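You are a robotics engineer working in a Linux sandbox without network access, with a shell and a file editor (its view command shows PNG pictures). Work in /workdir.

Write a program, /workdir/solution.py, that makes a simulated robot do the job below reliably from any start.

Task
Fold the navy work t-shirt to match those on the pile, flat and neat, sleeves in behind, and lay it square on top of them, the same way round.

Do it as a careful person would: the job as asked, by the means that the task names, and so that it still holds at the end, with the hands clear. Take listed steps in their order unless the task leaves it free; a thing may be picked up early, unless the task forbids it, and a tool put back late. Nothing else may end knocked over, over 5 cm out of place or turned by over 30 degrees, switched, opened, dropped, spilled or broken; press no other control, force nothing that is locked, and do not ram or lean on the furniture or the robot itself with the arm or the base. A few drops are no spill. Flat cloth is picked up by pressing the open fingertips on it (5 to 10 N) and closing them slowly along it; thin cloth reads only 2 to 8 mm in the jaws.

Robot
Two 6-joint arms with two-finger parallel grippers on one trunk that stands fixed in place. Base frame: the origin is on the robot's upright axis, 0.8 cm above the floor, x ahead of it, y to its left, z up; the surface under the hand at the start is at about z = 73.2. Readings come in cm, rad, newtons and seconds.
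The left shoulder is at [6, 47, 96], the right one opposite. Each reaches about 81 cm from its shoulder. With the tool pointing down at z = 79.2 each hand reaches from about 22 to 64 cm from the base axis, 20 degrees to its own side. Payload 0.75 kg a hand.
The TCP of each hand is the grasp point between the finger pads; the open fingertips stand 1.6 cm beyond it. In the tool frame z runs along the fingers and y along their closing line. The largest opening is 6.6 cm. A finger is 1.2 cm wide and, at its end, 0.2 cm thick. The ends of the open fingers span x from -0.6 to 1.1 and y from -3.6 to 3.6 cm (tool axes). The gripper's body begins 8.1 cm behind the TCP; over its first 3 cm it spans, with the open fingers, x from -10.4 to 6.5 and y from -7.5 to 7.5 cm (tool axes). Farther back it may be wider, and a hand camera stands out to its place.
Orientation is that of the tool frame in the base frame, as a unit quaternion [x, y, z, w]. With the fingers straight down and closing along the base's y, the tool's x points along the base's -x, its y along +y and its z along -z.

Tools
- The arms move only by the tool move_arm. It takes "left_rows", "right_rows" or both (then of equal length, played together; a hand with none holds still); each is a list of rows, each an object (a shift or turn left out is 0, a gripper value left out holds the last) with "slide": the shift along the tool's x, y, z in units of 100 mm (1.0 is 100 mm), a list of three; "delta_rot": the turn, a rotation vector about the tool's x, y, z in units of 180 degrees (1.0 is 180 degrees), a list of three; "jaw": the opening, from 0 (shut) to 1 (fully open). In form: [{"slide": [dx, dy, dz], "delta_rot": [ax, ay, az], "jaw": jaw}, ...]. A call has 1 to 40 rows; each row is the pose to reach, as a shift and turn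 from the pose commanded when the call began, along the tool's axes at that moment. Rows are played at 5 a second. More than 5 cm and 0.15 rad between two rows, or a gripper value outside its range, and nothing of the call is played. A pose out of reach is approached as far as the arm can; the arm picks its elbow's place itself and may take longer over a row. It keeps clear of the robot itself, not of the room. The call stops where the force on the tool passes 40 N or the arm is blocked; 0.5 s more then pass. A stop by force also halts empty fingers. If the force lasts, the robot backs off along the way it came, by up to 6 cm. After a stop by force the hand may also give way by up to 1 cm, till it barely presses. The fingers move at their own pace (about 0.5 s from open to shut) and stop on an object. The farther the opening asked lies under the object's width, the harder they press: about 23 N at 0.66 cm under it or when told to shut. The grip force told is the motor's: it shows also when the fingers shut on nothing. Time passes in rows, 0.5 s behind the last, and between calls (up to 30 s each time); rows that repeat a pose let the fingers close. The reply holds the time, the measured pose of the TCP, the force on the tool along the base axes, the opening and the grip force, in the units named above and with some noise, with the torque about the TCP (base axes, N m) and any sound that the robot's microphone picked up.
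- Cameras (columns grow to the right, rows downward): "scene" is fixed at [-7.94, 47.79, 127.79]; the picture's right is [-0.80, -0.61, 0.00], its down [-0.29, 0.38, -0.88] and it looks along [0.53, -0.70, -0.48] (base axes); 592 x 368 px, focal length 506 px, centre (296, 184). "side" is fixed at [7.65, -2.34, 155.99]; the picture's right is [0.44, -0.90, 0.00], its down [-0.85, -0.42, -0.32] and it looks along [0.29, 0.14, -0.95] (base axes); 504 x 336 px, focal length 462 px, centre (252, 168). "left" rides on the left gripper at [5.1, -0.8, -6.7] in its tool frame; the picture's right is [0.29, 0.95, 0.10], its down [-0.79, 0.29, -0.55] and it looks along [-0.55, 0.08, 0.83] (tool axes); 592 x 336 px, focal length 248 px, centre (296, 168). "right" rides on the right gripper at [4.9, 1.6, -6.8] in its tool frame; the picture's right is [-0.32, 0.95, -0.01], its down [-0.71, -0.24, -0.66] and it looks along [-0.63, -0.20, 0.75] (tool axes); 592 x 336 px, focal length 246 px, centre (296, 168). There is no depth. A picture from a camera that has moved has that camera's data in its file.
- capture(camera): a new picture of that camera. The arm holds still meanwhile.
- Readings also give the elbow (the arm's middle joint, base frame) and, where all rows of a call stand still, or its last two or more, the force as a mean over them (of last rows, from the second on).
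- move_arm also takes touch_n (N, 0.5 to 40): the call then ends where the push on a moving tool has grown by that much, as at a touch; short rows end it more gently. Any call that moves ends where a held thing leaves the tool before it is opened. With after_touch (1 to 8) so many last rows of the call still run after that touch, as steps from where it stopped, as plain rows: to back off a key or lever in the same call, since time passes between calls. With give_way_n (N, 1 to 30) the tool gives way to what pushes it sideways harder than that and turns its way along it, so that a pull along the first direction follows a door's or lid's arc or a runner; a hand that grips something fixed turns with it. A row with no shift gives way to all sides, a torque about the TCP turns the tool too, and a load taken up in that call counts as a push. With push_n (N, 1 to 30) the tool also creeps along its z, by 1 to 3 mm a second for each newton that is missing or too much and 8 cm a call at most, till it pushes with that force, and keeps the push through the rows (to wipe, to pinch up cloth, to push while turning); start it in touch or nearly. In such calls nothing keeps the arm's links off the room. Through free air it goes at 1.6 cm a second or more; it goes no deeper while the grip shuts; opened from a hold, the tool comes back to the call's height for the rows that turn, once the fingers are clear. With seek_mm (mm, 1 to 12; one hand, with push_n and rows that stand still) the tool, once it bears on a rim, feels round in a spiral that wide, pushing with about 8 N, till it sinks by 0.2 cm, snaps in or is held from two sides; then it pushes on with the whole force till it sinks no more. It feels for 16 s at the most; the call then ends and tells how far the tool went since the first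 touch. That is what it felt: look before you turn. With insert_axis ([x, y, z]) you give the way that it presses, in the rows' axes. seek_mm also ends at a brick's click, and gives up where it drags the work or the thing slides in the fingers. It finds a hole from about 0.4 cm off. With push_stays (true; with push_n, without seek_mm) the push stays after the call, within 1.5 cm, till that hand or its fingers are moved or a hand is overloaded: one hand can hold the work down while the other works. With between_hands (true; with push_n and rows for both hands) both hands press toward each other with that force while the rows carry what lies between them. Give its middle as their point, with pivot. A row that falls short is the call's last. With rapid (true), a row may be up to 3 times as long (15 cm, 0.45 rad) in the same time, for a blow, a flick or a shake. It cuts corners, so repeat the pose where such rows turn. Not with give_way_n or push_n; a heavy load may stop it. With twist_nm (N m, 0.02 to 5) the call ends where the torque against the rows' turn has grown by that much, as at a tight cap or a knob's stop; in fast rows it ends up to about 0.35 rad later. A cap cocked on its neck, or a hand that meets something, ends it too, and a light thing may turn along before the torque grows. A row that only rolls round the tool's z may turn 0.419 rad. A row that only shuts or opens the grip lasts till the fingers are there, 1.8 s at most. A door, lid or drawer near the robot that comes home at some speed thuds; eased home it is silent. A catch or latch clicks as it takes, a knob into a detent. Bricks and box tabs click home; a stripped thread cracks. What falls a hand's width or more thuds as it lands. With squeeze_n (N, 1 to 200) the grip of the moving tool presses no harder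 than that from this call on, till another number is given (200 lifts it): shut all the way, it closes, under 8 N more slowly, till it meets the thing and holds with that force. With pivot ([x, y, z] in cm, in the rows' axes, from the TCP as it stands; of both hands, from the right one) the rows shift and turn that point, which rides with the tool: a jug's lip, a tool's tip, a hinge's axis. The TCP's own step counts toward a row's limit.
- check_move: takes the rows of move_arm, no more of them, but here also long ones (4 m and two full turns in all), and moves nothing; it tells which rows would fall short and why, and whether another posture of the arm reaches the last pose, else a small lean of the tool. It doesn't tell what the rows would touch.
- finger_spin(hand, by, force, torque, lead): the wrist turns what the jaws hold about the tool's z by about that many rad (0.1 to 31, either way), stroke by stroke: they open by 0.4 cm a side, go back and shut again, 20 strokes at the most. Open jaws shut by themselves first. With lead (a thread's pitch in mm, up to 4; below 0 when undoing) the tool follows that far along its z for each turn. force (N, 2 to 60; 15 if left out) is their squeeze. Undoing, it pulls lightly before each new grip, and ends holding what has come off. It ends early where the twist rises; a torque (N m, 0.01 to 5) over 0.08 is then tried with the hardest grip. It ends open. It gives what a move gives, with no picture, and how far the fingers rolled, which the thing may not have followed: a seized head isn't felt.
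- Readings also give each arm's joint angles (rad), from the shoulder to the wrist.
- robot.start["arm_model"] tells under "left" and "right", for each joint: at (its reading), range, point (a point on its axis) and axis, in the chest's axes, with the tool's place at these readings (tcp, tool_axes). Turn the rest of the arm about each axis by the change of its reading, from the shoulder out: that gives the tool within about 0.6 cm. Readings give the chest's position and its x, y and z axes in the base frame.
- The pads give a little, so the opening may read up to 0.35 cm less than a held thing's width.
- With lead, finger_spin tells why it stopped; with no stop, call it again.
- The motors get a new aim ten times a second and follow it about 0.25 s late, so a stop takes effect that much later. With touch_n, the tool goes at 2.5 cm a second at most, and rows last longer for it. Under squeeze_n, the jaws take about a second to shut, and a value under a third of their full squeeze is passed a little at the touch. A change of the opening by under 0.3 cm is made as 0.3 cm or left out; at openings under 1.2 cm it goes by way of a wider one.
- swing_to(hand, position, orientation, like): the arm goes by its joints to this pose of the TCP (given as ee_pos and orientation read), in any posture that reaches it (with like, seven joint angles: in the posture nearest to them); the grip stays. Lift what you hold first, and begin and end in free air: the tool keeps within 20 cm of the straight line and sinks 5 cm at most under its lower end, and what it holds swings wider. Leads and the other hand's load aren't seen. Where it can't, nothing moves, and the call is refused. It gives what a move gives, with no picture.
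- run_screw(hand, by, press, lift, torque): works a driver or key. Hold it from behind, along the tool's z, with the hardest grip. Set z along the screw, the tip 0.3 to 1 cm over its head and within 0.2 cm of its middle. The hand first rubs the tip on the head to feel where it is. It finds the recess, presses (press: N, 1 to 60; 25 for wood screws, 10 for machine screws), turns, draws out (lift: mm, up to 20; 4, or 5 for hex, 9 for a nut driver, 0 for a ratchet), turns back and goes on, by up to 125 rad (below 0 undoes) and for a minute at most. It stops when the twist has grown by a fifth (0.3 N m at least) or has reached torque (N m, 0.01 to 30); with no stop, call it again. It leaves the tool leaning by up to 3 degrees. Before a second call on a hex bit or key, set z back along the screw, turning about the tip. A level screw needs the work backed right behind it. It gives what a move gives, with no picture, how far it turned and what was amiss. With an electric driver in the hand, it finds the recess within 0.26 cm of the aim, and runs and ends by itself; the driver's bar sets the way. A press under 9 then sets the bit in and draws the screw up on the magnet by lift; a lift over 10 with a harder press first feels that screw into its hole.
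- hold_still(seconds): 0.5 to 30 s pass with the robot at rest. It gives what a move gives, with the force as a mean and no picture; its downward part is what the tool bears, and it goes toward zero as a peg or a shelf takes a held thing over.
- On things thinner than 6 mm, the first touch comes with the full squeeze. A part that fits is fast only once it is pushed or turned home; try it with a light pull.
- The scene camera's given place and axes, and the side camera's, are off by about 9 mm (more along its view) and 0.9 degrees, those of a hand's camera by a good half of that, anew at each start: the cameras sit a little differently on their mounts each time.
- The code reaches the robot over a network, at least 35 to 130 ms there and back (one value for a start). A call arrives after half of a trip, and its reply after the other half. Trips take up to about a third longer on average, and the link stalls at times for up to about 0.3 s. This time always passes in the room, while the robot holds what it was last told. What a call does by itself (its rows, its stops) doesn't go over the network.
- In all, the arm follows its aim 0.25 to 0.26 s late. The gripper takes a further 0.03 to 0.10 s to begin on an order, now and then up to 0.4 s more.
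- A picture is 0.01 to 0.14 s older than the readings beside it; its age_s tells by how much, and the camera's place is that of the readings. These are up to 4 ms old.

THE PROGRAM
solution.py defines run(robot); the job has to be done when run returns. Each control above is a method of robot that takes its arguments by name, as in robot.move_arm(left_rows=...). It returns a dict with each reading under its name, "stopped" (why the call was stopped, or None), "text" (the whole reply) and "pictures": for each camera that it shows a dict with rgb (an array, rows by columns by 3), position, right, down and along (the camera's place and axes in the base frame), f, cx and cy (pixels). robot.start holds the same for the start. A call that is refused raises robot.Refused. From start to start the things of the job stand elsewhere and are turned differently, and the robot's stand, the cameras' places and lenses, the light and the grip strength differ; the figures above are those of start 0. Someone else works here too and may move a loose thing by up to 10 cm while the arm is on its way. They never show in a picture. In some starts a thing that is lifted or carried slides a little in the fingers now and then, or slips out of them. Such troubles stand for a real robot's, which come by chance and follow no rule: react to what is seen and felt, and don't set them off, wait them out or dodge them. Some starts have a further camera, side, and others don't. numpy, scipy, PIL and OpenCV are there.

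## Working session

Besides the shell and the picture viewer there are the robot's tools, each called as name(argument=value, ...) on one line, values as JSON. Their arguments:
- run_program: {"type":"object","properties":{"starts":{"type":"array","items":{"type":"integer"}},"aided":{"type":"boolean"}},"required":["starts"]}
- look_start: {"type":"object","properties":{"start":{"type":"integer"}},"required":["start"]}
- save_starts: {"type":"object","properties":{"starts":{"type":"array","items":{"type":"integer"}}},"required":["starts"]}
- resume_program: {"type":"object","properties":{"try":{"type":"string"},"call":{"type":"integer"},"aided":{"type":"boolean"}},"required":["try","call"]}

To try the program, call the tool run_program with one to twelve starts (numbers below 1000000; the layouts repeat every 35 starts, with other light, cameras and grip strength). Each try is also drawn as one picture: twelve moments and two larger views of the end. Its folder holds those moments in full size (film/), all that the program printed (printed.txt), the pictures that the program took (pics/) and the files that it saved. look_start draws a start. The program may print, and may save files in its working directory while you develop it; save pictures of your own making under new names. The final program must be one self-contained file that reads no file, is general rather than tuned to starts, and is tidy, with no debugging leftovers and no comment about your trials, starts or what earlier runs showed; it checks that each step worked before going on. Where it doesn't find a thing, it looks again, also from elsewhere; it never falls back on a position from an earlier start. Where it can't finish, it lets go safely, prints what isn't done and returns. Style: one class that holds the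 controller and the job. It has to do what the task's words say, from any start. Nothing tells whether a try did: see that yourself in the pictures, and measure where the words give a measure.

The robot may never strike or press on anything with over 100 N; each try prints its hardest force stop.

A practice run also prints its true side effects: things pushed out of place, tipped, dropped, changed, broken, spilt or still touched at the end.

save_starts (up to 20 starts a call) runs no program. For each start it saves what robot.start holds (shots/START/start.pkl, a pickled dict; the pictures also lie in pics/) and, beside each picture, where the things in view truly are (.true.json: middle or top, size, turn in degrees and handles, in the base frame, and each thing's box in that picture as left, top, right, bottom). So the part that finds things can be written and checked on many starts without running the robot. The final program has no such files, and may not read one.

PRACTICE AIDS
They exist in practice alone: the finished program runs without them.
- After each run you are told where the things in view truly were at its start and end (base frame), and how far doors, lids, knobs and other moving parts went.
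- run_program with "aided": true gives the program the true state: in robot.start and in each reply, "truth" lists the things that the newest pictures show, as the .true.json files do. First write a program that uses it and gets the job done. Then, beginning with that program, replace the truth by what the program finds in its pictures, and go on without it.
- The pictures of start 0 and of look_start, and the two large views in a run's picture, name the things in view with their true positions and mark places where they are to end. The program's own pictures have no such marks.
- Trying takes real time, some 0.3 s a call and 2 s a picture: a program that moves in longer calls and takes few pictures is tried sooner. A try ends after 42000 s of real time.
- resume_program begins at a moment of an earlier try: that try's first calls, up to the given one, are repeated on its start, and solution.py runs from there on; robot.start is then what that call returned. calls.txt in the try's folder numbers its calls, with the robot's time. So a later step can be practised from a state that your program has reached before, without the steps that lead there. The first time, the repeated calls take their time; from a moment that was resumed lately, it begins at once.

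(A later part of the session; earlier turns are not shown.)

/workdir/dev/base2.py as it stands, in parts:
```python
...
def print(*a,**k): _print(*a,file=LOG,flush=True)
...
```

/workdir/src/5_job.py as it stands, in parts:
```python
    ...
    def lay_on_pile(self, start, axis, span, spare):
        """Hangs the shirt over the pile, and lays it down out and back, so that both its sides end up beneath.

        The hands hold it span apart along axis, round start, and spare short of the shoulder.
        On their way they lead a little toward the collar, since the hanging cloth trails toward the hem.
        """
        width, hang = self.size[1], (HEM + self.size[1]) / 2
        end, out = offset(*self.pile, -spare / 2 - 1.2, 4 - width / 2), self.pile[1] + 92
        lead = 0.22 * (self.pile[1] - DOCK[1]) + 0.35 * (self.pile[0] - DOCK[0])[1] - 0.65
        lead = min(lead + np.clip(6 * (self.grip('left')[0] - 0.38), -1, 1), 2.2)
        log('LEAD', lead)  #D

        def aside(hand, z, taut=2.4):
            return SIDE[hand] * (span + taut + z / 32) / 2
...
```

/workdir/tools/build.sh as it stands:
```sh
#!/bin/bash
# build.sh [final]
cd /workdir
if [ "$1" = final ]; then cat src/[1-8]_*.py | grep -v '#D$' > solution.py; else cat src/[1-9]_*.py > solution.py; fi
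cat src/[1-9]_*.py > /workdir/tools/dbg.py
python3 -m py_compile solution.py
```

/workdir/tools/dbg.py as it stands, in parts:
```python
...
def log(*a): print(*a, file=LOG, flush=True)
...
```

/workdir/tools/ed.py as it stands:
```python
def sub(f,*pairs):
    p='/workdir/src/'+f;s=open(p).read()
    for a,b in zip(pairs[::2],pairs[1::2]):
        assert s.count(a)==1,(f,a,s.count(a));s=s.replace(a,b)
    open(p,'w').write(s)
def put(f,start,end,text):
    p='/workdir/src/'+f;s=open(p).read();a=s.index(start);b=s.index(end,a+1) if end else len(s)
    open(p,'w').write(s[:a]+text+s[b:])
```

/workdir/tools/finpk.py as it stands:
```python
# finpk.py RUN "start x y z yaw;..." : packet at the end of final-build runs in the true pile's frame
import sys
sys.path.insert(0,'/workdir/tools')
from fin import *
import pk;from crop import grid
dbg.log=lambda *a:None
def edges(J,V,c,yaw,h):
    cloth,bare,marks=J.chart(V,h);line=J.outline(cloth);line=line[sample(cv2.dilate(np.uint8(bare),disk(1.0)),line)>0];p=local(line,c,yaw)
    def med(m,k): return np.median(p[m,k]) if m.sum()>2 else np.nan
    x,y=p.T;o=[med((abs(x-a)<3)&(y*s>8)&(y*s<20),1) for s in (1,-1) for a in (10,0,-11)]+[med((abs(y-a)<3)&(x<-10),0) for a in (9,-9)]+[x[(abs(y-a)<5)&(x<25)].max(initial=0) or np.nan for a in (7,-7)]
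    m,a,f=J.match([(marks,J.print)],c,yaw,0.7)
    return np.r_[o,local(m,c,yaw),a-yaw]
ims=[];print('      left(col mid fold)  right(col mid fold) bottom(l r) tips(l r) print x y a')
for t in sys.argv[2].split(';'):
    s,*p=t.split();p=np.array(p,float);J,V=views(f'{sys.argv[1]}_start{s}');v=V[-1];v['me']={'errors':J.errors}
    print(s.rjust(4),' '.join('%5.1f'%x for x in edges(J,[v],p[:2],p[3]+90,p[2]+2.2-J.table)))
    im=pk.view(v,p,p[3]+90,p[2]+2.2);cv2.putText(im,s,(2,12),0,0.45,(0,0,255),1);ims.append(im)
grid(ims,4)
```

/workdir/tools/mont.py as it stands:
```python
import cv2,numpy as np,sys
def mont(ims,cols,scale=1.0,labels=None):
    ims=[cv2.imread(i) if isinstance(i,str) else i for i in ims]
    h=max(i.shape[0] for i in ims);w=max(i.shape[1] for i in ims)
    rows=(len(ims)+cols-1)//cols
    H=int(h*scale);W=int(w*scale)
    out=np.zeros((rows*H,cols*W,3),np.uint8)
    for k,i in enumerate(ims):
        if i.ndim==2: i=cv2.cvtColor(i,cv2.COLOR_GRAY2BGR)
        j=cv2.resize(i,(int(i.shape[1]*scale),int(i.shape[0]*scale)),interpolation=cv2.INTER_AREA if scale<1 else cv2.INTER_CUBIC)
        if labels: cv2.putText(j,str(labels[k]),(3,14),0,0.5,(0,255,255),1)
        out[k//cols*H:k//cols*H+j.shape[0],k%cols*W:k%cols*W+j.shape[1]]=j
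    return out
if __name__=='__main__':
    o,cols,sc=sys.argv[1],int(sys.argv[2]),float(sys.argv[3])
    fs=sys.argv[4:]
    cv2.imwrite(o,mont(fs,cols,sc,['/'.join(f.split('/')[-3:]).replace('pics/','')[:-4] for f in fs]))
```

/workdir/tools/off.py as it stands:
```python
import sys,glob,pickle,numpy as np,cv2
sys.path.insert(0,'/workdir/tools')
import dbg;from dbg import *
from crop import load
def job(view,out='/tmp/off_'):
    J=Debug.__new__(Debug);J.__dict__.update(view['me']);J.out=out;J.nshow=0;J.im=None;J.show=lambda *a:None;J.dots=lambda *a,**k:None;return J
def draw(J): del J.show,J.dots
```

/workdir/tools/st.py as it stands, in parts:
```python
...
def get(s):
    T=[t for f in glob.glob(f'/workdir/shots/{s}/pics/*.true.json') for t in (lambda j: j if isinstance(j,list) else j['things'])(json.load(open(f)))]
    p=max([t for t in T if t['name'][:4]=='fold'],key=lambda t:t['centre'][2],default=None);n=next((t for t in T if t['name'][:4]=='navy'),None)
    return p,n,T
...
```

```bash
cd /workdir; for r in 057 058 061 062 066 069; do python3 tools/edges.py $r | grep -v 'mean\|std\|left' | awk -v r=$r '{print r,$0}' > /tmp/e_$r.txt & python3 tools/tru.py $r | grep -v 'med\|std\|top' | awk -v r=$r '{print r,$0}' > /tmp/t_$r.txt; done; wait; python3 - <<'E'
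import numpy as np,glob
np.set_printoptions(precision=2,suppress=True,linewidth=170)
E={};T={}
for f in glob.glob('/tmp/e_0*.txt'):
    for l in open(f):
        w=l.split();E[w[0],w[1]]=np.array(w[2:18],float)
for f in glob.glob('/tmp/t_0*.txt'):
    for l in open(f):
        w=l.split();T[w[0],w[1]]=np.array(w[2:],float)
K=[k for k in E if k in T and np.isfinite(E[k][13:]).all()];print(len(K))
e=np.array([E[k][13:16] for k in K]);t=np.array([T[k] for k in K])
print('believed err',e.mean(0),e.std(0))
Y={'left':(t[:,1]+t[:,3])/2,'right':(t[:,5]+t[:,7])/2,'cy':t[:,11],'cx':t[:,10],'neckx':t[:,8],'bot':(t[:,2]+t[:,4])/2,'rot':np.degrees(((t[:,1]+t[:,7])-(t[:,3]+t[:,5]))/2/33)}
X=np.c_[e,np.ones(len(e))]
for n,y in Y.items():
    c=np.linalg.lstsq(X,y,rcond=None)[0];r=y-X@c;se=np.sqrt(np.diag(np.linalg.inv(X.T@X)))*r.std()
    print(n,'mean %.2f std %.2f -> %.2f'%(y.mean(),y.std(),r.std()),c,c/se)
E
```

```text
69
believed err [-0.44 -0.31  0.18] [0.37 0.54 1.34]
left mean 13.14 std 0.79 -> 0.66 [-0.53  0.83 -0.02 13.17] [ -2.18   5.43  -0.27 103.09]
right mean -13.71 std 0.81 -> 0.74 [ -0.45   0.66  -0.   -13.71] [ -1.68   3.83  -0.05 -96.05]
cy mean -0.09 std 0.64 -> 0.53 [-0.39  0.69 -0.05 -0.04] [-1.99  5.53 -0.93 -0.36]
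cx mean -1.15 std 0.98 -> 0.89 [ 1.22 -0.09  0.17 -0.67] [ 3.74 -0.41  1.97 -3.87]
neckx mean 17.15 std 1.23 -> 1.11 [ 1.33  0.28  0.06 17.81] [ 3.27  1.09  0.58 83.09]
bot mean -17.26 std 0.85 -> 0.77 [  1.06  -0.12   0.15 -16.86] [   3.73   -0.66    1.98 -112.33]
rot mean 0.53 std 2.05 -> 1.77 [0.14 0.45 0.76 0.6 ] [0.22 1.09 4.38 1.75]
```

```bash
cd /workdir; cp -r src old/src_069; cat tools/st.py; python3 tools/st.py 2>/dev/null | head -5
```

```text
# st.py [starts]: pile and shirt poses of saved starts
import sys,glob,json,os,numpy as np
def get(s):
    T=[t for f in glob.glob(f'/workdir/shots/{s}/pics/*.true.json') for t in (lambda j: j if isinstance(j,list) else j['things'])(json.load(open(f)))]
    p=max([t for t in T if t['name'][:4]=='fold'],key=lambda t:t['centre'][2],default=None);n=next((t for t in T if t['name'][:4]=='navy'),None)
    return p,n,T
if __name__=='__main__':
  for s in sys.argv[1:] or sorted(os.listdir('/workdir/shots'),key=int):
    p,n,T=get(s)
    print(s,int(s)%35,p and (p['centre'][:2],p['yaw']+90),n and [c[:2] for c in n['own_corners'][:2]])
0 0 None [[23.5, -7.2], [22.0, 22.5]]
1 1 None [[31.0, -6.8], [34.7, 22.6]]
2 2 ([44.6, -46.4], 1.0) [[17.5, -6.7], [19.6, 22.9]]
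3 3 ([49.1, -37.3], 6.0) [[22.8, -8.9], [19.6, 20.6]]
4 4 None [[29.6, -10.0], [36.2, 19.0]]
```

```bash
cd /workdir; ls runs/063_start404 runs/063_start404/pics | head -40; ls -d runs/*start124* runs/*start404*
```

```text
runs/063_start404:
calls.txt
film
film.png
pics
printed.txt
solution.py

runs/063_start404/pics:
000_left.json
000_left.png
000_right.json
000_right.png
000_scene.json
000_scene.png
000_side.json
000_side.png
002_left.json
002_left.png
004_right.json
004_right.png
005_scene.json
005_scene.png
006_side.json
006_side.png
008_left.json
008_left.png
010_left.json
010_left.png
012_left.json
012_left.png
015_left.json
015_left.png
017_left.json
017_left.png
019_left.json
019_left.png
021_right.json
021_right.png
024_right.json
runs/029_start124
runs/063_start404
```

View /workdir/runs/063_start404/film.png

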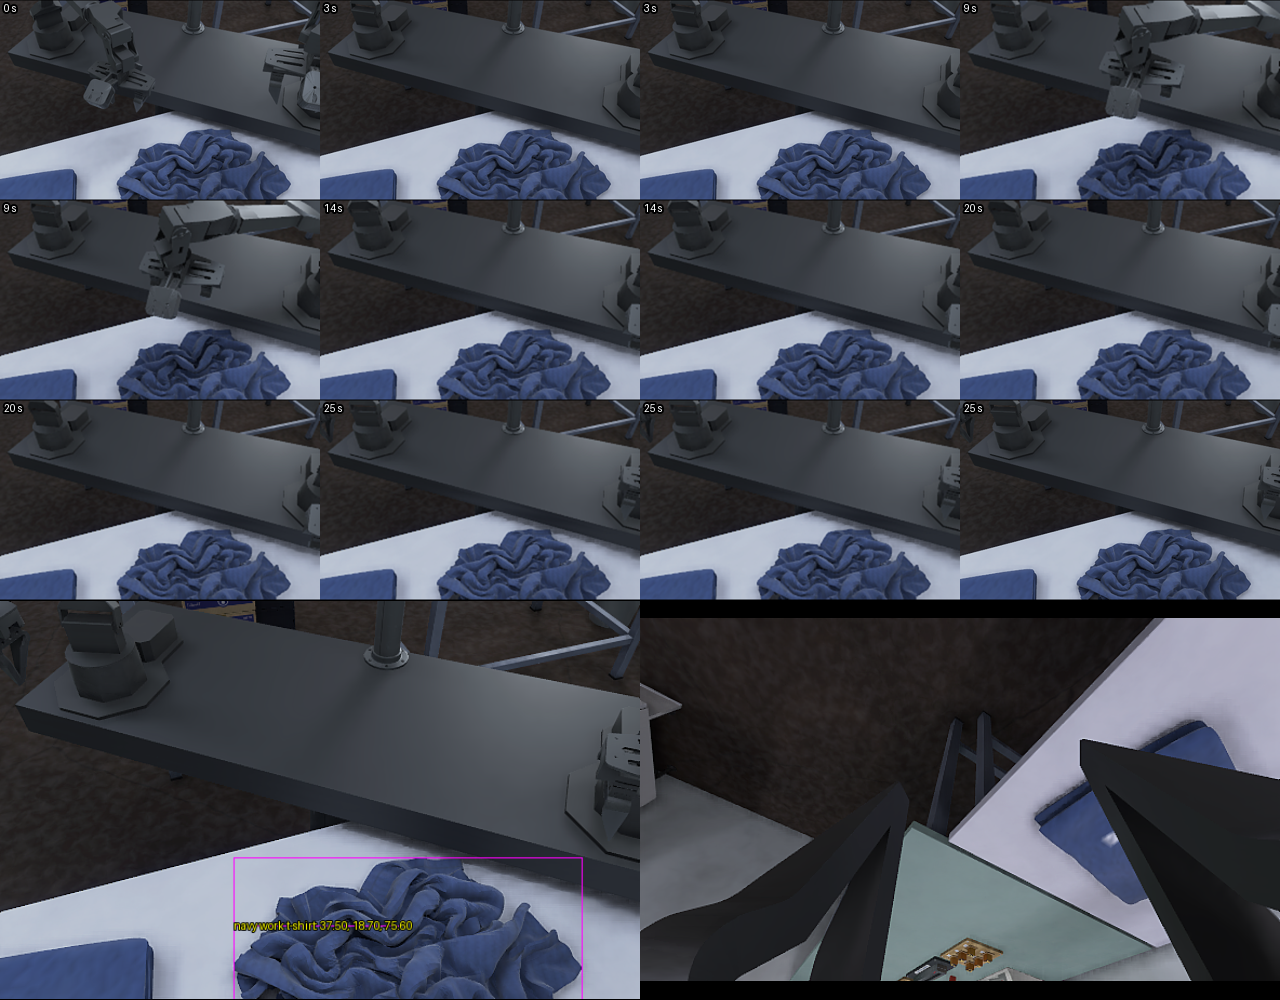

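```bash
cd /workdir; python3 - <<'E'
import sys,os,numpy as np
sys.path.insert(0,'tools')
from st import get
n=0;rows=[]
for s in sorted(os.listdir('shots'),key=int):
    p,t,T=get(s)
    if not t: continue
    n+=1
    c=np.array(t['own_corners'])[:2,:2];d=c[1]-c[0];a=np.degrees(np.arctan2(d[1],d[0]))-90
    if abs(a)>24 or (p and abs(p['yaw']+90)>25): print(s,int(s)%35,'hem',c.tolist(),'%.0f'%a,'pile',p and (p['centre'][:2],p['yaw']+90))
print(n)
E
```

```text
9 9 hem [[34.5, -5.5], [22.4, 21.6]] 24 pile ([52.0, -32.7], 8.0)
14 14 hem [[19.4, -17.1], [46.0, -4.0]] -64 pile ([11.1, -58.8], -41.0)
24 24 hem [[19.7, -25.6], [45.1, -10.4]] -59 pile ([1.0, -66.7], -53.0)
49 14 hem [[19.4, -17.1], [46.0, -4.0]] -64 pile ([11.1, -58.8], -41.0)
54 19 hem [[33.6, -0.6], [17.0, 24.0]] 34 pile ([69.3, -16.8], 31.0)
59 24 hem [[19.7, -25.6], [45.1, -10.4]] -59 pile ([1.0, -66.6], -53.0)
89 19 hem [[33.6, -0.6], [17.0, 24.0]] 34 pile ([69.3, -16.8], 31.0)
119 14 hem [[19.4, -17.1], [46.0, -4.0]] -64 pile ([11.1, -58.8], -41.0)
219 9 hem [[34.5, -5.5], [22.4, 21.6]] 24 pile ([52.0, -32.7], 8.0)
229 19 hem [[33.6, -0.6], [17.0, 24.0]] 34 pile None
254 9 hem [[34.5, -5.5], [22.4, 21.6]] 24 pile ([52.0, -32.7], 8.0)
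259 14 hem [[19.4, -17.1], [46.0, -4.0]] -64 pile ([11.2, -59.3], -41.0)
269 24 hem [[19.7, -25.6], [45.1, -10.4]] -59 pile ([1.0, -66.8], -53.0)
289 9 hem [[34.5, -5.5], [22.4, 21.6]] 24 pile None
294 14 hem [[19.4, -17.1], [46.0, -4.0]] -64 pile ([11.1, -58.6], -41.0)
299 19 hem [[33.6, -0.6], [17.0, 24.0]] 34 pile ([69.3, -16.8], 31.0)
324 9 hem [[34.5, -5.5], [22.4, 21.6]] 24 pile ([52.0, -32.7], 8.0)
329 14 hem [[19.4, -17.1], [46.0, -4.0]] -64 pile ([11.1, -59.0], -41.0)
334 19 hem [[33.6, -0.6], [17.0, 24.0]] 34 pile ([69.3, -16.8], 31.0)
404 19 hem [[33.6, -0.6], [17.0, 24.0]] 34 pile ([69.3, -16.8], 31.0)
429 9 hem [[34.5, -5.5], [22.4, 21.6]] 24 pile ([52.0, -32.7], 8.0)
222
```

```bash
cd /workdir; python3 - <<'E'
import numpy as np,glob,re
np.set_printoptions(precision=2,suppress=True,linewidth=170)
R=[]
for f in sorted(glob.glob('/tmp/t_0*.txt')):
    for l in open(f):
        w=l.split();t=np.array(w[2:],float);log=open(f'runs/{w[0]}_start{w[1]}/log.txt').read()
        L=float(re.findall(r'^span (\S+)',log,re.M)[-1]);sp=np.clip(1.2*(L-(25.4 if w[0]=='069' else 25.6)),0,7 if w[0]=='069' else 6)
        op=float(re.findall(r'lies_open=(\S+)',log)[-1])
        R.append((int(w[0]),int(w[1]),L,sp,t[12],t[8]-(t[2]+t[4])/2,t[6]-t[4],t[0]-t[2],op))
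R=np.array(R)
print('run start L spare top necklen rightlen leftlen open')
for lo,hi in((0,1.5),(1.5,2.5),(2.5,3.5),(3.5,4.5),(4.5,8)):
    m=(R[:,3]>=lo)&(R[:,3]<hi);print(lo,hi,m.sum(),R[m,2:].mean(0),R[m,4:].std(0))
print(R[R[:,0]==69])
E
```

```text
run start L spare top necklen rightlen leftlen open
0 1.5 11 [26.25  0.78  4.92 33.59 30.93 33.02  0.28] [0.4  0.66 1.07 0.93 0.01]
1.5 2.5 24 [27.24  2.    4.76 34.34 31.9  33.51  0.29] [0.34 0.64 0.79 0.89 0.01]
2.5 3.5 14 [28.14  3.1   4.66 34.89 32.62 33.72  0.29] [0.36 0.71 0.77 1.12 0.01]
3.5 4.5 13 [28.87  3.98  4.83 34.44 32.28 33.85  0.29] [0.35 2.   0.9  1.35 0.01]
4.5 8 8 [29.72  5.03  4.85 35.07 32.14 34.16  0.29] [0.33 0.51 1.06 0.66 0.01]
[[ 69.   434.    26.82   1.7    4.5   34.3   32.    32.9    0.29]
 [ 69.   435.    26.89   1.78   4.6   35.1   31.8   34.3    0.29]
 [ 69.   436.    28.37   3.57   4.9   34.35  30.9   33.     0.29]
 [ 69.   437.    28.21   3.38   4.8   35.75  33.    35.4    0.3 ]
 [ 69.   438.    28.06   3.19   4.4   35.65  33.5   34.1    0.3 ]
 [ 69.   440.    29.27   4.65   5.3   34.05  30.2   34.1    0.29]
 [ 69.   441.    29.72   5.18   5.1   35.15  32.4   34.9    0.28]
 [ 69.   442.    27.1    2.04   5.    33.75  31.1   32.5    0.29]
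 [ 69.   443.    30.04   5.57   5.3   35.85  33.4   33.5    0.31]
 [ 69.   445.    28.68   3.93   5.8   33.5   30.6   32.1    0.28]
 [ 69.   446.    27.99   3.11   4.5   34.6   32.8   33.7    0.29]
 [ 69.   447.    28.46   3.68   4.8   35.65  32.5   34.6    0.3 ]]
```

```bash
cd /workdir; head -12 tools/zoom.py; head -12 tools/pk.py; ls runs/069_start445/v | tail -22; ls runs/069_start445/film
```

```text
# zoom.py run stage index x y h radius size cols cam starts... : crops of fixed-camera pictures round a point -> view/a.png
import sys,cv2,numpy as np
sys.path.insert(0,'/workdir/tools')
from crop import load
from mont import mont
run,stage,idx=sys.argv[1:4];x,y,h,R,size,cols=map(float,sys.argv[4:10]);ims=[];lab=[]
for s in sys.argv[11:]:
  for cam in sys.argv[10].split(','):
    V=load(f'{run}_start{s}',stage,[cam])
    for i in idx.split(','):
      if not -len(V)<=int(i)<len(V): continue
      v=V[int(i)];p=np.array([x,y,v['me']['table']+h])-v['position'];z=p@v['along'];u=int(v['cx']+v['f']*(p@v['right'])/z);w=int(v['cy']+v['f']*(p@v['down'])/z);r=int(R*v['f']/z)
# pk.py cols RUN:STAGE:CAM[:index] ... : packet seen from above in the true pile's frame, with the pile's true box
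import sys,cv2,numpy as np
sys.path.insert(0,'/workdir/tools')
from crop import load,grid
from scipy.spatial.transform import Rotation
def view(v,c,yaw,z,res=7,H=25):
    me=v['me'];ch=v['levers']@me['errors'];ax=Rotation.from_rotvec(ch[:3]).apply([v['right'],v['down'],v['along']])
    K=np.array([[v['f'],0,v['cx']],[0,v['f'],v['cy']],[0,0,1]]);a=np.radians(yaw)
    u=np.array([np.cos(a),np.sin(a),0]);w=np.array([-np.sin(a),np.cos(a),0])
    P=np.c_[-w/res,-u/res,np.r_[c[:2],z]+H*(u+w)-v['position']-ch[3:]]
    im=cv2.warpPerspective(v['rgb'],K@ax@P,(2*H*res,2*H*res),flags=cv2.INTER_CUBIC|cv2.WARP_INVERSE_MAP)
    im=np.uint8(np.clip(im[...,::-1]*(330/np.percentile(v['rgb'].reshape(-1,3),90,axis=0)[::-1]),0,255)).copy()
100_right.pkl
105_right.pkl
110_right.pkl
113_left.pkl
114_right.pkl
115_side.pkl
118_right.pkl
130_side.pkl
131_scene.pkl
134_side.pkl
135_scene.pkl
136_left.pkl
137_right.pkl
143_right.pkl
145_right.pkl
146_side.pkl
147_scene.pkl
153_right.pkl
158_right.pkl
163_right.pkl
165_side.pkl
166_scene.pkl
00_0s.png
01_15s.png
02_37s.png
03_54s.png
04_69s.png
05_95s.png
06_112s.png
07_145s.png
08_173s.png
09_193s.png
10_241s.png
11_259s.png
```

```bash
cd /workdir; python3 - <<'E'
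import sys; sys.path.insert(0,'tools')
from ed import *
s=open('src/5_job.py').read()
if 'the more so' not in s:
    sub('5_job.py',"since the hanging cloth trails toward the hem.\n","since the hanging cloth trails toward the hem,\n        the more so the more of it the left hand has gathered.\n")
E
tools/build.sh final; awk 'length>120' solution.py; grep -n '#D\|log(\|self.spy\|self.truth\|self.mark\|var(\|open(\|pickle\|import os' solution.py | grep -v 'np.log'; wc -l solution.py; python3 -m pyflakes solution.py 2>/dev/null; diff solution.py old/final_067.py; cp solution.py old/final_070.py
```

```text
1050 solution.py
37c37
< HEM, COLLAR, HEM_TO_FOLD = 46.5, 14., 29.8
---
> HEM, COLLAR, HEM_TO_FOLD = 46.5, 14., 30.6
892,893c892,893
<         self.carry(both([(6, 0, 18), (-3.5, taut, 41), (-5.5, taut, 43)]), hold=2)
<         down_and_away = [(-5, taut, 37.3), (4, taut, 28.8), (29, taut, 3.2), (33, taut, 2), (35, 0.4, 1.7)]
---
>         self.carry(both([(6, 0, 18), (-3, taut, 40), (-5, taut, 42)]), hold=2)
>         down_and_away = [(-4.5, taut, 36.5), (4.5, taut, 28), (29, taut, 3.2), (33, taut, 2), (35, 0.4, 1.7)]
906c906
<         chest = shoulder + np.clip(1.2 * (length - 25.4), 0, 7) * unit(waist - shoulder)
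---
>         chest = shoulder + np.clip(1.2 * (length - 25.6), 0, 6) * unit(waist - shoulder)
922,923c922
<         On their way they lead a little toward the collar, since the hanging cloth trails toward the hem,
<         the more so the more of it the left hand has gathered.
---
>         On their way they lead a little toward the collar, since the hanging cloth trails toward the hem.
928d926
<         lead = min(lead + np.clip(6 * (self.grip('left')[0] - 0.38), -1, 1), 2.2)
```

run_program(starts=[448,449,450,451,452,453,454,455,456,457,458,459])

```text
start 448: the program ran to its end; ended at 270 s after 155 calls; force stops 0; side effects: none; picture: runs/070_start448/film.png
truly, at the start (base frame, cm): navy work t-shirt middle [36.9, -2.1, 76.7], its own corners (two of the hem, then the upper outer ends) [[23.7, -16.6, 75.1], [21.9, 13.0, 75.4], [44.1, 21.1, 75.4], [39.1, -21.0, 77.4]], the middle of its top edge [50.1, 1.5, 75.8], 31% lying open; folded work t-shirt middle [43.0, -41.8, 77.9], turned -70.0 degrees; folded work t-shirt middle [43.4, -42.9, 75.9], turned -73.0 degrees
truly, at the end (base frame, cm): navy work t-shirt middle [39.0, -41.1, 80.2], its own corners (two of the hem, then the upper outer ends) [[45.6, -39.7, 80.2], [50.3, -38.5, 80.0], [46.9, -35.8, 80.3], [49.2, -44.9, 79.4]], the middle of its top edge [56.6, -34.4, 79.0], 28% lying open; folded work t-shirt middle [41.7, -40.3, 77.9], turned -68.0 degrees; folded work t-shirt middle [41.9, -41.5, 75.9], turned -71.0 degrees

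start 449: the program ran to its end; ended at 252 s after 159 calls; force stops 0; side effects: none; picture: runs/070_start449/film.png
truly, at the start (base frame, cm): navy work t-shirt middle [42.0, 5.8, 76.3], its own corners (two of the hem, then the upper outer ends) [[30.6, -10.2, 74.7], [25.5, 19.1, 75.0], [46.6, 29.7, 75.0], [46.4, -12.7, 77.0]], the middle of its top edge [54.8, 10.8, 75.4], 32% lying open; folded work t-shirt middle [46.9, -39.2, 77.5], turned -83.0 degrees; folded work t-shirt middle [47.3, -39.6, 75.4], turned -85.0 degrees
truly, at the end (base frame, cm): navy work t-shirt middle [46.6, -42.4, 79.5], its own corners (two of the hem, then the upper outer ends) [[59.4, -37.4, 79.1], [60.1, -45.8, 78.6], [54.0, -40.8, 79.1], [56.4, -44.4, 78.6]], the middle of its top edge [63.9, -40.2, 78.6], 29% lying open; folded work t-shirt middle [47.2, -41.0, 77.5], turned -83.0 degrees; folded work t-shirt middle [48.3, -41.3, 75.4], turned -86.0 degrees

start 450: the program ran to its end; ended at 232 s after 138 calls; force stops 0; side effects: none; picture: runs/070_start450/film.png
truly, at the start (base frame, cm): navy work t-shirt middle [46.3, 2.4, 76.1], its own corners (two of the hem, then the upper outer ends) [[33.7, -12.7, 74.6], [30.8, 16.9, 74.8], [52.6, 25.9, 74.8], [49.2, -16.4, 76.8]], the middle of its top edge [59.4, 6.5, 75.2], 32% lying open; folded work t-shirt middle [46.8, -39.7, 77.3], turned -102.0 degrees; folded work t-shirt middle [47.0, -40.8, 75.3], turned -105.0 degrees
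truly, at the end (base frame, cm): navy work t-shirt middle [44.6, -41.5, 79.4], its own corners (two of the hem, then the upper outer ends) [[57.1, -40.3, 79.1], [55.2, -48.3, 78.6], [53.7, -41.9, 79.7], [50.6, -47.6, 78.4]], the middle of its top edge [62.7, -46.6, 78.5], 30% lying open; folded work t-shirt middle [45.8, -41.6, 77.3], turned -104.0 degrees; folded work t-shirt middle [46.7, -42.9, 75.3], turned -106.0 degrees

start 451: the program ran to its end; ended at 235 s after 151 calls; force stops 0; side effects: none; picture: runs/070_start451/film.png
truly, at the start (base frame, cm): navy work t-shirt middle [40.6, 7.6, 75.2], its own corners (two of the hem, then the upper outer ends) [[30.4, -9.2, 73.7], [23.1, 19.5, 73.9], [43.2, 31.8, 74.0], [46.4, -10.5, 75.9]], the middle of its top edge [52.9, 13.6, 74.3], 32% lying open; folded work t-shirt middle [48.7, -38.0, 76.4], turned -92.0 degrees; folded work t-shirt middle [49.2, -39.1, 74.4], turned -95.0 degrees
truly, at the end (base frame, cm): navy work t-shirt middle [46.5, -37.6, 78.6], its own corners (two of the hem, then the upper outer ends) [[57.3, -35.3, 78.2], [59.0, -42.0, 77.6], [54.0, -34.9, 79.5], [56.3, -41.2, 77.5]], the middle of its top edge [65.0, -36.3, 77.6], 29% lying open; folded work t-shirt middle [47.7, -37.1, 76.4], turned -88.0 degrees; folded work t-shirt middle [48.8, -37.8, 74.4], turned -90.0 degrees; punch comb middle [51.8, 65.9, 77.0], turned -90.0 degrees

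start 452: the program ran to its end; ended at 280 s after 161 calls; force stops 0; side effects: none; picture: runs/070_start452/film.png
truly, at the start (base frame, cm): navy work t-shirt middle [40.2, -5.1, 75.4], its own corners (two of the hem, then the upper outer ends) [[26.6, -19.3, 73.9], [25.7, 10.3, 74.1], [48.1, 17.8, 74.1], [41.9, -24.1, 76.1]], the middle of its top edge [53.5, -2.0, 74.5], 32% lying open; folded work t-shirt middle [56.4, -49.3, 76.6], turned -75.0 degrees; folded work t-shirt middle [56.9, -49.5, 74.6], turned -77.0 degrees
truly, at the end (base frame, cm): navy work t-shirt middle [51.8, -49.2, 78.9], its own corners (two of the hem, then the upper outer ends) [[57.2, -49.8, 78.2], [59.1, -47.8, 79.5], [59.7, -43.3, 79.3], [62.7, -50.4, 78.0]], the middle of its top edge [71.3, -47.3, 77.8], 30% lying open; folded work t-shirt middle [54.3, -48.3, 76.6], turned -76.0 degrees; punch comb middle [49.0, 60.4, 77.3], turned -88.0 degrees; folded work t-shirt middle [55.2, -48.8, 74.6], turned -76.0 degrees; punch comb middle [48.9, 65.2, 77.4], turned -88.0 degrees; punch comb middle [48.7, 70.0, 77.4], turned -88.0 degrees

start 453: the program ran to its end; ended at 250 s after 147 calls; force stops 0; side effects: none; picture: runs/070_start453/film.png
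truly, at the start (base frame, cm): navy work t-shirt middle [38.8, 17.9, 75.5], its own corners (two of the hem, then the upper outer ends) [[24.2, 4.7, 73.9], [25.4, 34.3, 74.2], [48.3, 40.2, 74.2], [39.0, -1.2, 76.2]], the middle of its top edge [52.3, 20.0, 74.6], 32% lying open; folded work t-shirt middle [48.7, -32.6, 76.7], turned -79.0 degrees; folded work t-shirt middle [49.2, -32.4, 74.6], turned -82.0 degrees
truly, at the end (base frame, cm): navy work t-shirt middle [48.3, -31.8, 78.9], its own corners (two of the hem, then the upper outer ends) [[59.2, -28.9, 78.4], [62.8, -34.6, 77.9], [56.3, -27.9, 80.0], [60.0, -33.0, 77.8]], the middle of its top edge [65.4, -27.2, 77.8], 28% lying open; folded work t-shirt middle [48.7, -31.3, 76.7], turned -78.0 degrees; folded work t-shirt middle [49.0, -31.3, 74.6], turned -81.0 degrees

start 454: the program ran to its end; ended at 287 s after 171 calls; force stops 0; side effects: none; picture: runs/070_start454/film.png
truly, at the start (base frame, cm): navy work t-shirt middle [43.3, 19.7, 76.6], its own corners (two of the hem, then the upper outer ends) [[28.3, 7.0, 75.1], [30.5, 36.6, 75.3], [53.5, 41.7, 75.3], [43.0, 0.7, 77.3]], the middle of its top edge [56.9, 21.5, 75.7], 31% lying open; folded work t-shirt middle [54.8, -33.8, 77.8], turned -89.0 degrees; folded work t-shirt middle [55.4, -34.7, 75.8], turned -92.0 degrees
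truly, at the end (base frame, cm): navy work t-shirt middle [51.4, -35.2, 80.0], its own corners (two of the hem, then the upper outer ends) [[60.4, -36.8, 79.7], [62.4, -40.1, 79.3], [60.6, -33.3, 79.8], [57.4, -41.4, 78.9]], the middle of its top edge [70.3, -33.4, 79.0], 28% lying open; folded work t-shirt middle [54.1, -35.4, 77.8], turned -88.0 degrees; folded work t-shirt middle [54.2, -36.0, 75.8], turned -88.0 degrees

start 455: the program ran to its end; ended at 278 s after 166 calls; force stops 0; side effects: none; picture: runs/070_start455/film.png
truly, at the start (base frame, cm): navy work t-shirt middle [36.8, 7.3, 76.5], its own corners (two of the hem, then the upper outer ends) [[23.5, -7.2, 74.9], [22.0, 22.5, 75.2], [44.1, 30.5, 75.2], [38.9, -11.6, 77.2]], the middle of its top edge [50.0, 10.8, 75.6], 32% lying open; folded work t-shirt middle [47.8, -39.8, 77.7], turned -90.0 degrees; folded work t-shirt middle [48.4, -41.1, 75.6], turned -92.0 degrees
truly, at the end (base frame, cm): navy work t-shirt middle [45.7, -37.9, 79.8], its own corners (two of the hem, then the upper outer ends) [[55.0, -35.5, 78.8], [58.3, -42.7, 78.8], [54.5, -36.3, 79.7], [49.5, -41.5, 78.8]], the middle of its top edge [63.3, -37.4, 78.8], 30% lying open; folded work t-shirt middle [47.9, -38.3, 77.7], turned -91.0 degrees; folded work t-shirt middle [48.2, -39.8, 75.6], turned -91.0 degrees

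start 456: the program ran to its end; ended at 238 s after 143 calls; force stops 0; side effects: none; picture: runs/070_start456/film.png
truly, at the start (base frame, cm): navy work t-shirt middle [46.6, 5.2, 75.1], its own corners (two of the hem, then the upper outer ends) [[31.0, -6.8, 73.5], [34.7, 22.6, 73.8], [57.9, 26.7, 73.8], [45.4, -13.8, 75.8]], the middle of its top edge [60.3, 6.3, 74.2], 32% lying open
truly, at the end (base frame, cm): navy work t-shirt middle [58.3, -40.4, 78.4], its own corners (two of the hem, then the upper outer ends) [[69.0, -36.9, 78.3], [71.0, -43.0, 77.6], [66.5, -36.5, 79.5], [67.7, -43.9, 77.4]], the middle of its top edge [76.9, -38.9, 77.4], 29% lying open; folded work t-shirt middle [60.1, -40.0, 76.3], turned -84.0 degrees; folded work t-shirt middle [60.4, -40.2, 74.3], turned -86.0 degrees

start 457: the program ran to its end; ended at 289 s after 165 calls; force stops 0; side effects: none; picture: runs/070_start457/film.png
truly, at the start (base frame, cm): navy work t-shirt middle [32.5, 6.1, 75.9], its own corners (two of the hem, then the upper outer ends) [[17.5, -6.7, 74.3], [19.6, 22.9, 74.6], [42.6, 28.2, 74.6], [32.2, -13.0, 76.6]], the middle of its top edge [46.0, 7.9, 75.0], 32% lying open
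truly, at the end (base frame, cm): navy work t-shirt middle [43.8, -45.7, 79.2], its own corners (two of the hem, then the upper outer ends) [[54.5, -41.9, 79.1], [56.4, -49.7, 78.5], [53.0, -43.9, 79.2], [51.6, -50.8, 78.2]], the middle of its top edge [62.3, -45.4, 78.2], 29% lying open; folded work t-shirt middle [44.0, -45.1, 77.1], turned -89.0 degrees; folded work t-shirt middle [45.5, -46.1, 75.1], turned -92.0 degrees; punch comb middle [39.9, 65.4, 77.7], turned -87.0 degrees

start 458: the program ran to its end; ended at 287 s after 188 calls; force stops 0; side effects: none; picture: runs/070_start458/film.png
truly, at the start (base frame, cm): navy work t-shirt middle [35.2, 6.4, 75.7], its own corners (two of the hem, then the upper outer ends) [[22.8, -8.9, 74.1], [19.6, 20.6, 74.4], [41.2, 29.9, 74.4], [38.4, -12.5, 76.4]], the middle of its top edge [48.3, 10.5, 74.8], 32% lying open
truly, at the end (base frame, cm): navy work t-shirt middle [47.4, -37.0, 79.1], its own corners (two of the hem, then the upper outer ends) [[56.7, -34.0, 78.4], [56.3, -41.6, 80.6], [57.0, -34.7, 78.9], [55.9, -38.6, 78.1]], the middle of its top edge [64.0, -37.8, 78.0], 29% lying open; folded work t-shirt middle [48.6, -36.5, 76.9], turned -83.0 degrees; folded work t-shirt middle [49.0, -37.0, 74.9], turned -84.0 degrees; punch comb middle [40.5, 67.7, 77.5], turned -85.0 degrees

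start 459: the program ran to its end; ended at 247 s after 141 calls; force stops 0; side effects: none; picture: runs/070_start459/film.png
truly, at the start (base frame, cm): navy work t-shirt middle [46.4, 0.4, 75.0], its own corners (two of the hem, then the upper outer ends) [[29.6, -10.0, 73.4], [36.2, 19.0, 73.7], [59.7, 20.6, 73.7], [43.2, -18.4, 75.7]], the middle of its top edge [60.1, 0.1, 74.1], 32% lying open
truly, at the end (base frame, cm): navy work t-shirt middle [47.9, -47.6, 78.2], its own corners (two of the hem, then the upper outer ends) [[57.8, -42.3, 77.9], [59.5, -50.0, 77.8], [54.2, -44.6, 78.5], [55.8, -51.3, 77.3]], the middle of its top edge [67.1, -44.4, 77.4], 30% lying open; folded work t-shirt middle [48.8, -46.5, 76.2], turned -82.0 degrees; folded work t-shirt middle [49.7, -47.1, 74.2], turned -83.0 degrees
```

save_starts(starts=[448,449,450,451,452,453,454,455,456,457,458,459])

```text
shots/448: start.pkl, pics/000_scene.true.json, pics/000_right.true.json, pics/000_left.true.json, pics/000_side.true.json
shots/449: start.pkl, pics/000_scene.true.json, pics/000_right.true.json, pics/000_left.true.json, pics/000_side.true.json
shots/450: start.pkl, pics/000_scene.true.json, pics/000_right.true.json, pics/000_left.true.json, pics/000_side.true.json
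shots/451: start.pkl, pics/000_scene.true.json, pics/000_right.true.json, pics/000_left.true.json, pics/000_side.true.json
shots/452: start.pkl, pics/000_scene.true.json, pics/000_right.true.json, pics/000_left.true.json, pics/000_side.true.json
shots/453: start.pkl, pics/000_scene.true.json, pics/000_right.true.json, pics/000_left.true.json, pics/000_side.true.json
shots/454: start.pkl, pics/000_scene.true.json, pics/000_right.true.json, pics/000_left.true.json, pics/000_side.true.json
shots/455: start.pkl, pics/000_scene.true.json, pics/000_right.true.json, pics/000_left.true.json, pics/000_side.true.json
shots/456: start.pkl, pics/000_scene.true.json, pics/000_right.true.json, pics/000_left.true.json, pics/000_side.true.json
shots/457: start.pkl, pics/000_scene.true.json, pics/000_right.true.json, pics/000_left.true.json, pics/000_side.true.json
shots/458: start.pkl, pics/000_scene.true.json, pics/000_right.true.json, pics/000_left.true.json, pics/000_side.true.json
shots/459: start.pkl, pics/000_scene.true.json, pics/000_right.true.json, pics/000_left.true.json, pics/000_side.true.json
```

```bash
cd /workdir; for d in runs/070_start*; do echo "$d: $(cat $d/printed.txt | tr '\n' ' ' | cut -c1-200)"; done; python3 tools/finpk.py 070 "448 41.7 -40.3 77.9 -68;449 47.2 -41.0 77.5 -83;450 45.8 -41.6 77.3 -104;451 47.7 -37.1 76.4 -88;452 54.3 -48.3 76.6 -76;453 48.7 -31.3 76.7 -78;454 54.1 -35.4 77.8 -88;455 47.9 -38.3 77.7 -91;456 60.1 -40.0 76.3 -84;457 44.0 -45.1 77.1 -89;458 48.6 -36.5 76.9 -83;459 48.8 -46.5 76.2 -82"
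```

```text
runs/070_start448: 
runs/070_start449: 
runs/070_start450: 
runs/070_start451: 
runs/070_start452: 
runs/070_start453: 
runs/070_start454: 
runs/070_start455: 
runs/070_start456: 
runs/070_start457: 
runs/070_start458: 
runs/070_start459: 
      left(col mid fold)  right(col mid fold) bottom(l r) tips(l r) print x y a
 448  13.6  13.9  13.7 -13.5 -12.6 -12.6   nan -18.4  15.2  16.4   0.9   1.4  -3.3
 449   nan   nan  12.9 -15.0 -15.0 -15.2 -18.4 -18.4  17.1  16.4   0.2  -0.5  -0.4
 450  14.1  13.9  13.3 -14.5 -14.4 -14.1 -18.6 -18.3  17.6  16.9   0.6   0.3  -1.4
 451   nan   nan  12.5 -14.7 -14.1 -14.3 -18.6 -17.7  17.3  17.6   2.3   0.4   0.8
 452   nan  13.2  13.2 -15.3 -14.1 -14.7   nan -17.8  19.7  18.5   3.3  -1.8  -0.3
 453  14.9   nan  12.7 -13.7 -13.4 -13.6 -17.2 -17.9  18.1  18.1   2.6   0.9   1.2
 454  13.9  13.5  13.5 -13.2 -13.2 -13.2 -19.2 -18.2  17.3  17.5   1.9   1.0   3.3
 455   nan   nan  14.7 -13.8 -14.3 -14.5 -18.5 -17.9  16.5  16.9   1.1   0.4   8.3
 456   nan   nan  12.9 -15.2 -14.2 -13.9 -18.6 -18.7  17.5  16.5   1.3   0.4  -0.8
 457   nan  12.9  12.7 -14.5 -14.3 -15.1 -16.8 -17.0  18.8  18.6   3.5  -0.7  -1.0
 458   nan   nan  13.9 -14.9 -14.2 -14.3 -19.2 -18.9  17.1  14.9   1.6  -1.0  -0.8
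 459   nan  13.1  12.7 -14.8 -14.8 -15.7 -17.5 -17.0  18.3  19.2   3.4  -1.0   0.3
```

View /workdir/view/a.png

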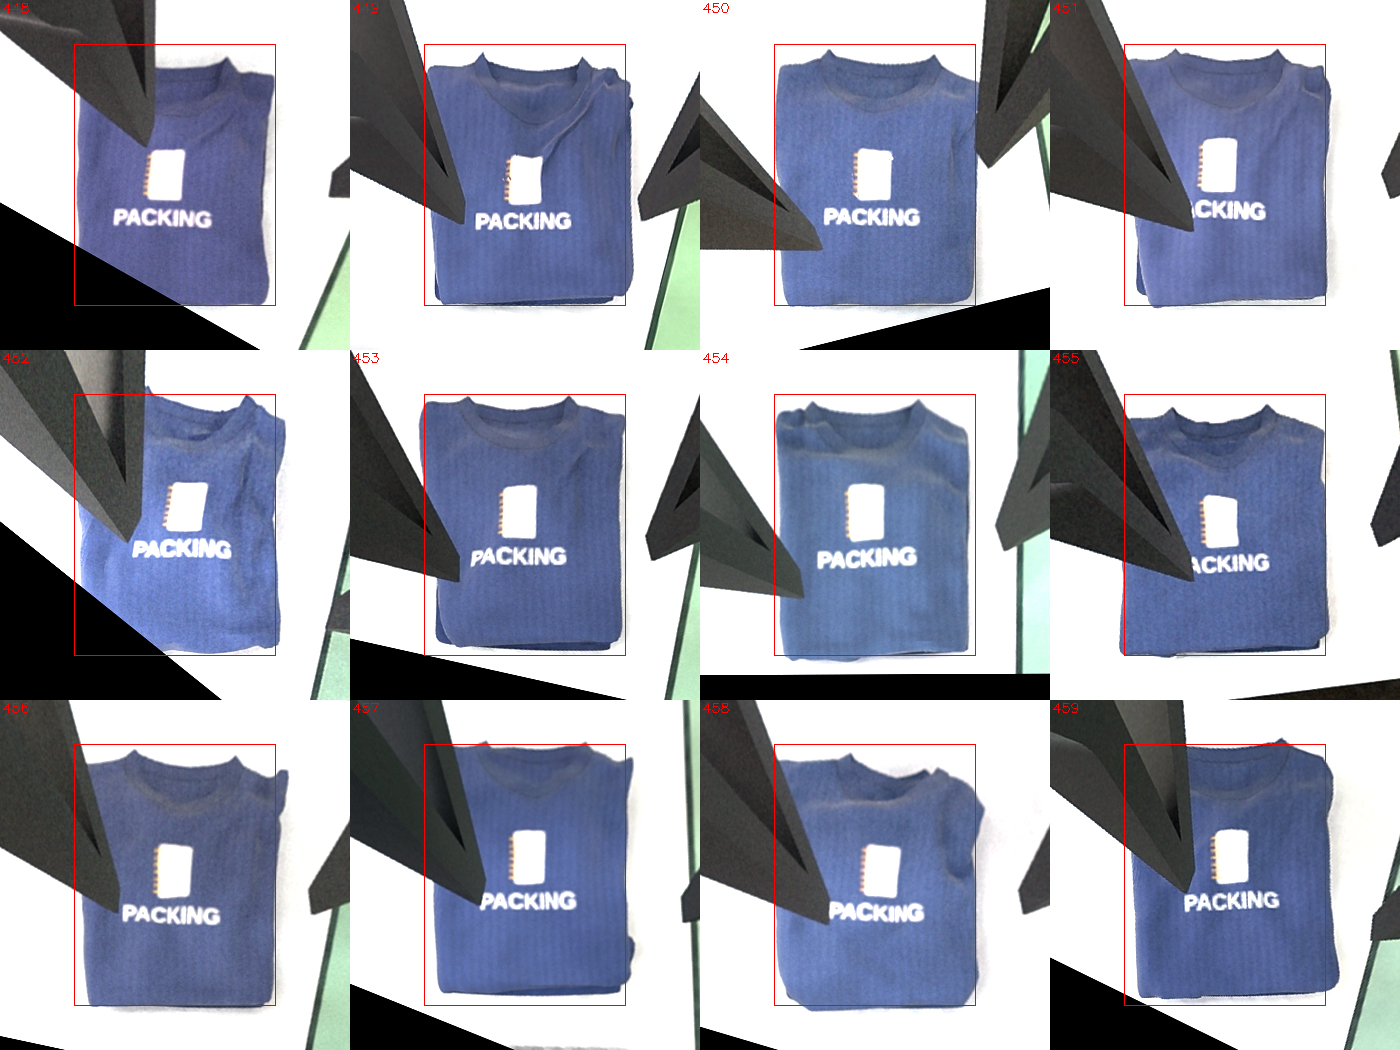

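```bash
cd /workdir; sed -n '/=== half/,/=== fetch/p' runs/069_start443/log.txt | cut -c1-260; cat tools/fin.py | head -40
```

```text
=== half t=77.7 real=323 #65
[ 328 t=81.8 #66] | l [49.1 30.1 30.1] e=[ 0.3 -0. -1.9] ln=10 F=[ 1 -1 -2] w=6.59/0 | r [ 45.9 -23.9 30. ] e=[ 0.1 0. -2. ] ln=10 F=[ 4 2 -1] w=6.55/0
[ 330 t=83.8 #69] | l [36.6 23.5 30.9] e=[ 0.3 0. -1.1] ln=15 F=[ 5 -2 3] w=6.59/0 | r [ 33. -15.9 30.5] e=[ 0.2 0.1 -1.5] ln=15 F=[5 5 2] w=6.55/0
waist fit 1.99 [ 1.3  -0.65]
truth centre=[39.8,7.2,71.9] corners=[[70.9,-19.8,74.0],[77.3,27.2,74.3],[25.9,37.3,66.5],[19.9,-20.0,66.0]] top_z=75.7 own_corners=[[70.9,-19.5,75.4],[77.3,27.2,74.3],[25.0,32.4,67.1],[19.9,-15.3,66.4]] lies_open=0.72 neck=[25.3,8.8,55.2] pile [46.5, -46.5, 7
[ 332 t=86.8 #73] | l [47.2 27.8 10.6] e=[-0.3 0.1 -0.4] ln=0 F=[1 0 1] w=4.61/0 | r [ 41.4 -14.7 10.6] e=[-0.4 0.1 -0.4] ln=0 F=[0 0 2] w=4.64/0
moved left 0 depth 0.2
moved right 0 depth 0.2
[ 334 t=88.3 #76] | l [47.1 27.9 1.7] e=[-0.4 0.2 -0.3] ln=0 F=[0 0 1] w=4.61/0 | r [ 41.3 -14.9 1.5] e=[-0.5 -0.1 -0.5] ln=0 F=[2 1 1] w=4.64/0
[ 345 t=89.5 #77] | l [46.9 28. -0.4] e=[-0.8 0.4 -0.6] ln=0 F=[-3 2 2] w=4.61/0 | r [ 41.8 -14.7 0.3] e=[-0.4 0. 0.1] ln=0 F=[-4 -3 14] w=4.64/0
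[ 356 t=90.4 #78] | l [47.1 27.9 -0.6] e=[-0.7 0.3 -0.3] ln=0 F=[-4 2 6] w=4.61/0
[ 431 t=94.2 #79] | l [47.3 27.8 -0.6] e=[-0.5 0.2 -0.3] ln=0 F=[-3 1 5] w=0.43/18 | r [ 42. -14.5 0.3] e=[-0.1 0.2 0.2] ln=0 F=[-3 -2 10] w=0.4/18
[ 462 t=95.5 #80] | l [46.7 28.1 0.9] e=[-1.1 0.5 -1.8] ln=0 F=[ 1 0 -2] w=0.36/33 | r [ 41.4 -15.1 1.4] e=[-0.7 -0.3 -1.8] ln=0 F=[ 2 3 -2] w=0.32/32
PINCH half 0 {'left': (0.36, 33.3), 'right': (0.32, 32.1)}
truth centre=[39.8,7.2,72.5] corners=[[69.7,-19.8,74.0],[75.6,27.2,74.4],[25.9,37.5,68.0],[20.1,-19.9,68.5]] top_z=76.9 own_corners=[[69.7,-19.7,75.3],[75.6,27.2,74.4],[25.2,32.5,68.7],[19.9,-15.2,69.1]] lies_open=0.7 neck=[25.1,8.7,56.8] pile [46.5, -46.5, 76
[ 518 t=99.4 #82] | l [21.1 15.8 42.3] e=[ 0. -0.2 -0.7] ln=0 F=[ 0 3 -4] w=0.36/33 | r [ 32.4 -28.5 41.8] e=[ 0.2 0.2 -1.2] ln=0 F=[ 0 1 -3] w=0.32/33
[ 592 t=104.5 #84] | l [59.8 24.6 0.7] e=[-0.8 -0.1 -1. ] ln=0 F=[-8 2 0] w=0.36/33 | r [ 70.9 -17.7 0.9] e=[-0.3 0. -0.8] ln=38 F=[1 0 3] w=0.32/33
[ 618 t=106.3 #85] | l [60.5 25.1 7.1] e=[-0.6 -0. -2.6] ln=4 F=[ 8 -4 -1] w=2.95/0 | r [ 71. -18.2 6.6] e=[-0.8 0. -3.1] ln=38 F=[ 9 4 -1] w=2.92/0
=== sides t=106.3 real=618 #85
[ 619 t=109.2 #86] | l [46.2 24.4 30.1] e=[ 0.3 0.2 -1.9] ln=10 F=[ 0 1 -1] w=6.59/0 | r [ 35.8 -11.9 30. ] e=[ 0.1 0. -2. ] ln=10 F=[ 0 0 -2] w=6.59/0
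shoulder: print [47.72 -2.1 ] axis 14.8 fit 0.81 tips [array([18.96, -7.95])]
shoulder: tip [27.35  0.73] axis 12.9 [33.69  8.86]
fold end [60.99 27.12] [62.88 15.96]
truth centre=[50.7,0.0,74.6] corners=[[71.8,-19.1,75.1],[60.1,27.6,75.5],[34.2,26.9,75.2],[50.4,-31.5,75.0]] top_z=77.3 own_corners=[[47.0,-25.7,74.0],[38.5,18.5,74.2],[33.8,23.0,75.9],[48.1,-27.5,75.3]] lies_open=0.53 neck=[31.2,-6.0,74.0] pile [46.5, -46.5, 
=== fetch t=109.2 real=621 #89
# views of a final-build run, recalibrated offline (needs shots/START/start.pkl or any start for the mount)
import sys,glob,json,pickle,os
sys.path.insert(0,'/workdir/tools')
from off import *
def views(run):
    s=run.split('start')[1];st=pickle.load(open(f'/workdir/shots/{s}/start.pkl','rb'))
    J=Debug.__new__(Debug);J.state=st;J.errors=np.zeros(44);J.table=74.;J.sent={h:J.reading(h) for h in HANDS}
    J.out='/tmp/off_';J.nshow=0;J.im=None;J.stage='x';J.show=lambda *a:None;J.dots=lambda *a,**k:None
    M={}
    for h in HANDS:
        p=st['pictures'][h];tip,A=J.reading(h);C=np.array([p['right'],p['down'],p['along']]).T;M[h]=C.T@A,C.T@(tip-np.array(p['position']))
    V=[]
    for f in sorted(glob.glob(f'/workdir/runs/{run}/pics/*.png')):
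        n,cam=os.path.basename(f)[:-4].split('_')
        if n=='000':continue
        v=json.load(open(f[:-3]+'json'));v['rgb']=cv2.imread(f)[...,::-1].copy();v['position']=np.array(v['position']);v['n']=int(n);v['cam']=cam
        v['levers']=np.zeros((6,44))
        if cam in HANDS:
            C=np.array([v['right'],v['down'],v['along']]).T
            v['levers'][:,ERRORS[cam]]=levers(cam,v['position']+C@M[cam][1],C@M[cam][0],v['position'])
        else: v['levers'][:,ERRORS[cam]]=FIXED_DOUBT
        V.append(v)
    H=[v for v in V if v['cam'] in HANDS];F=[v for v in V if v['cam'] not in HANDS]
    c=f'/workdir/runs/{run}/cal.pkl'
    if os.path.exists(c): J.errors,J.table=pickle.load(open(c,'rb'))
    else: assert J.calibrate(H[:14]+F[:2]);pickle.dump((J.errors,J.table),open(c,'wb'))
    J.edge=J.find_edge(H[:14]);J.measure_pile(H[1:2]+H[8:14]);J.home=J.pile;J.height=3.7;J.learn_print(H[1:2]+H[8:14],3.7)
    return J,H[14:]
```

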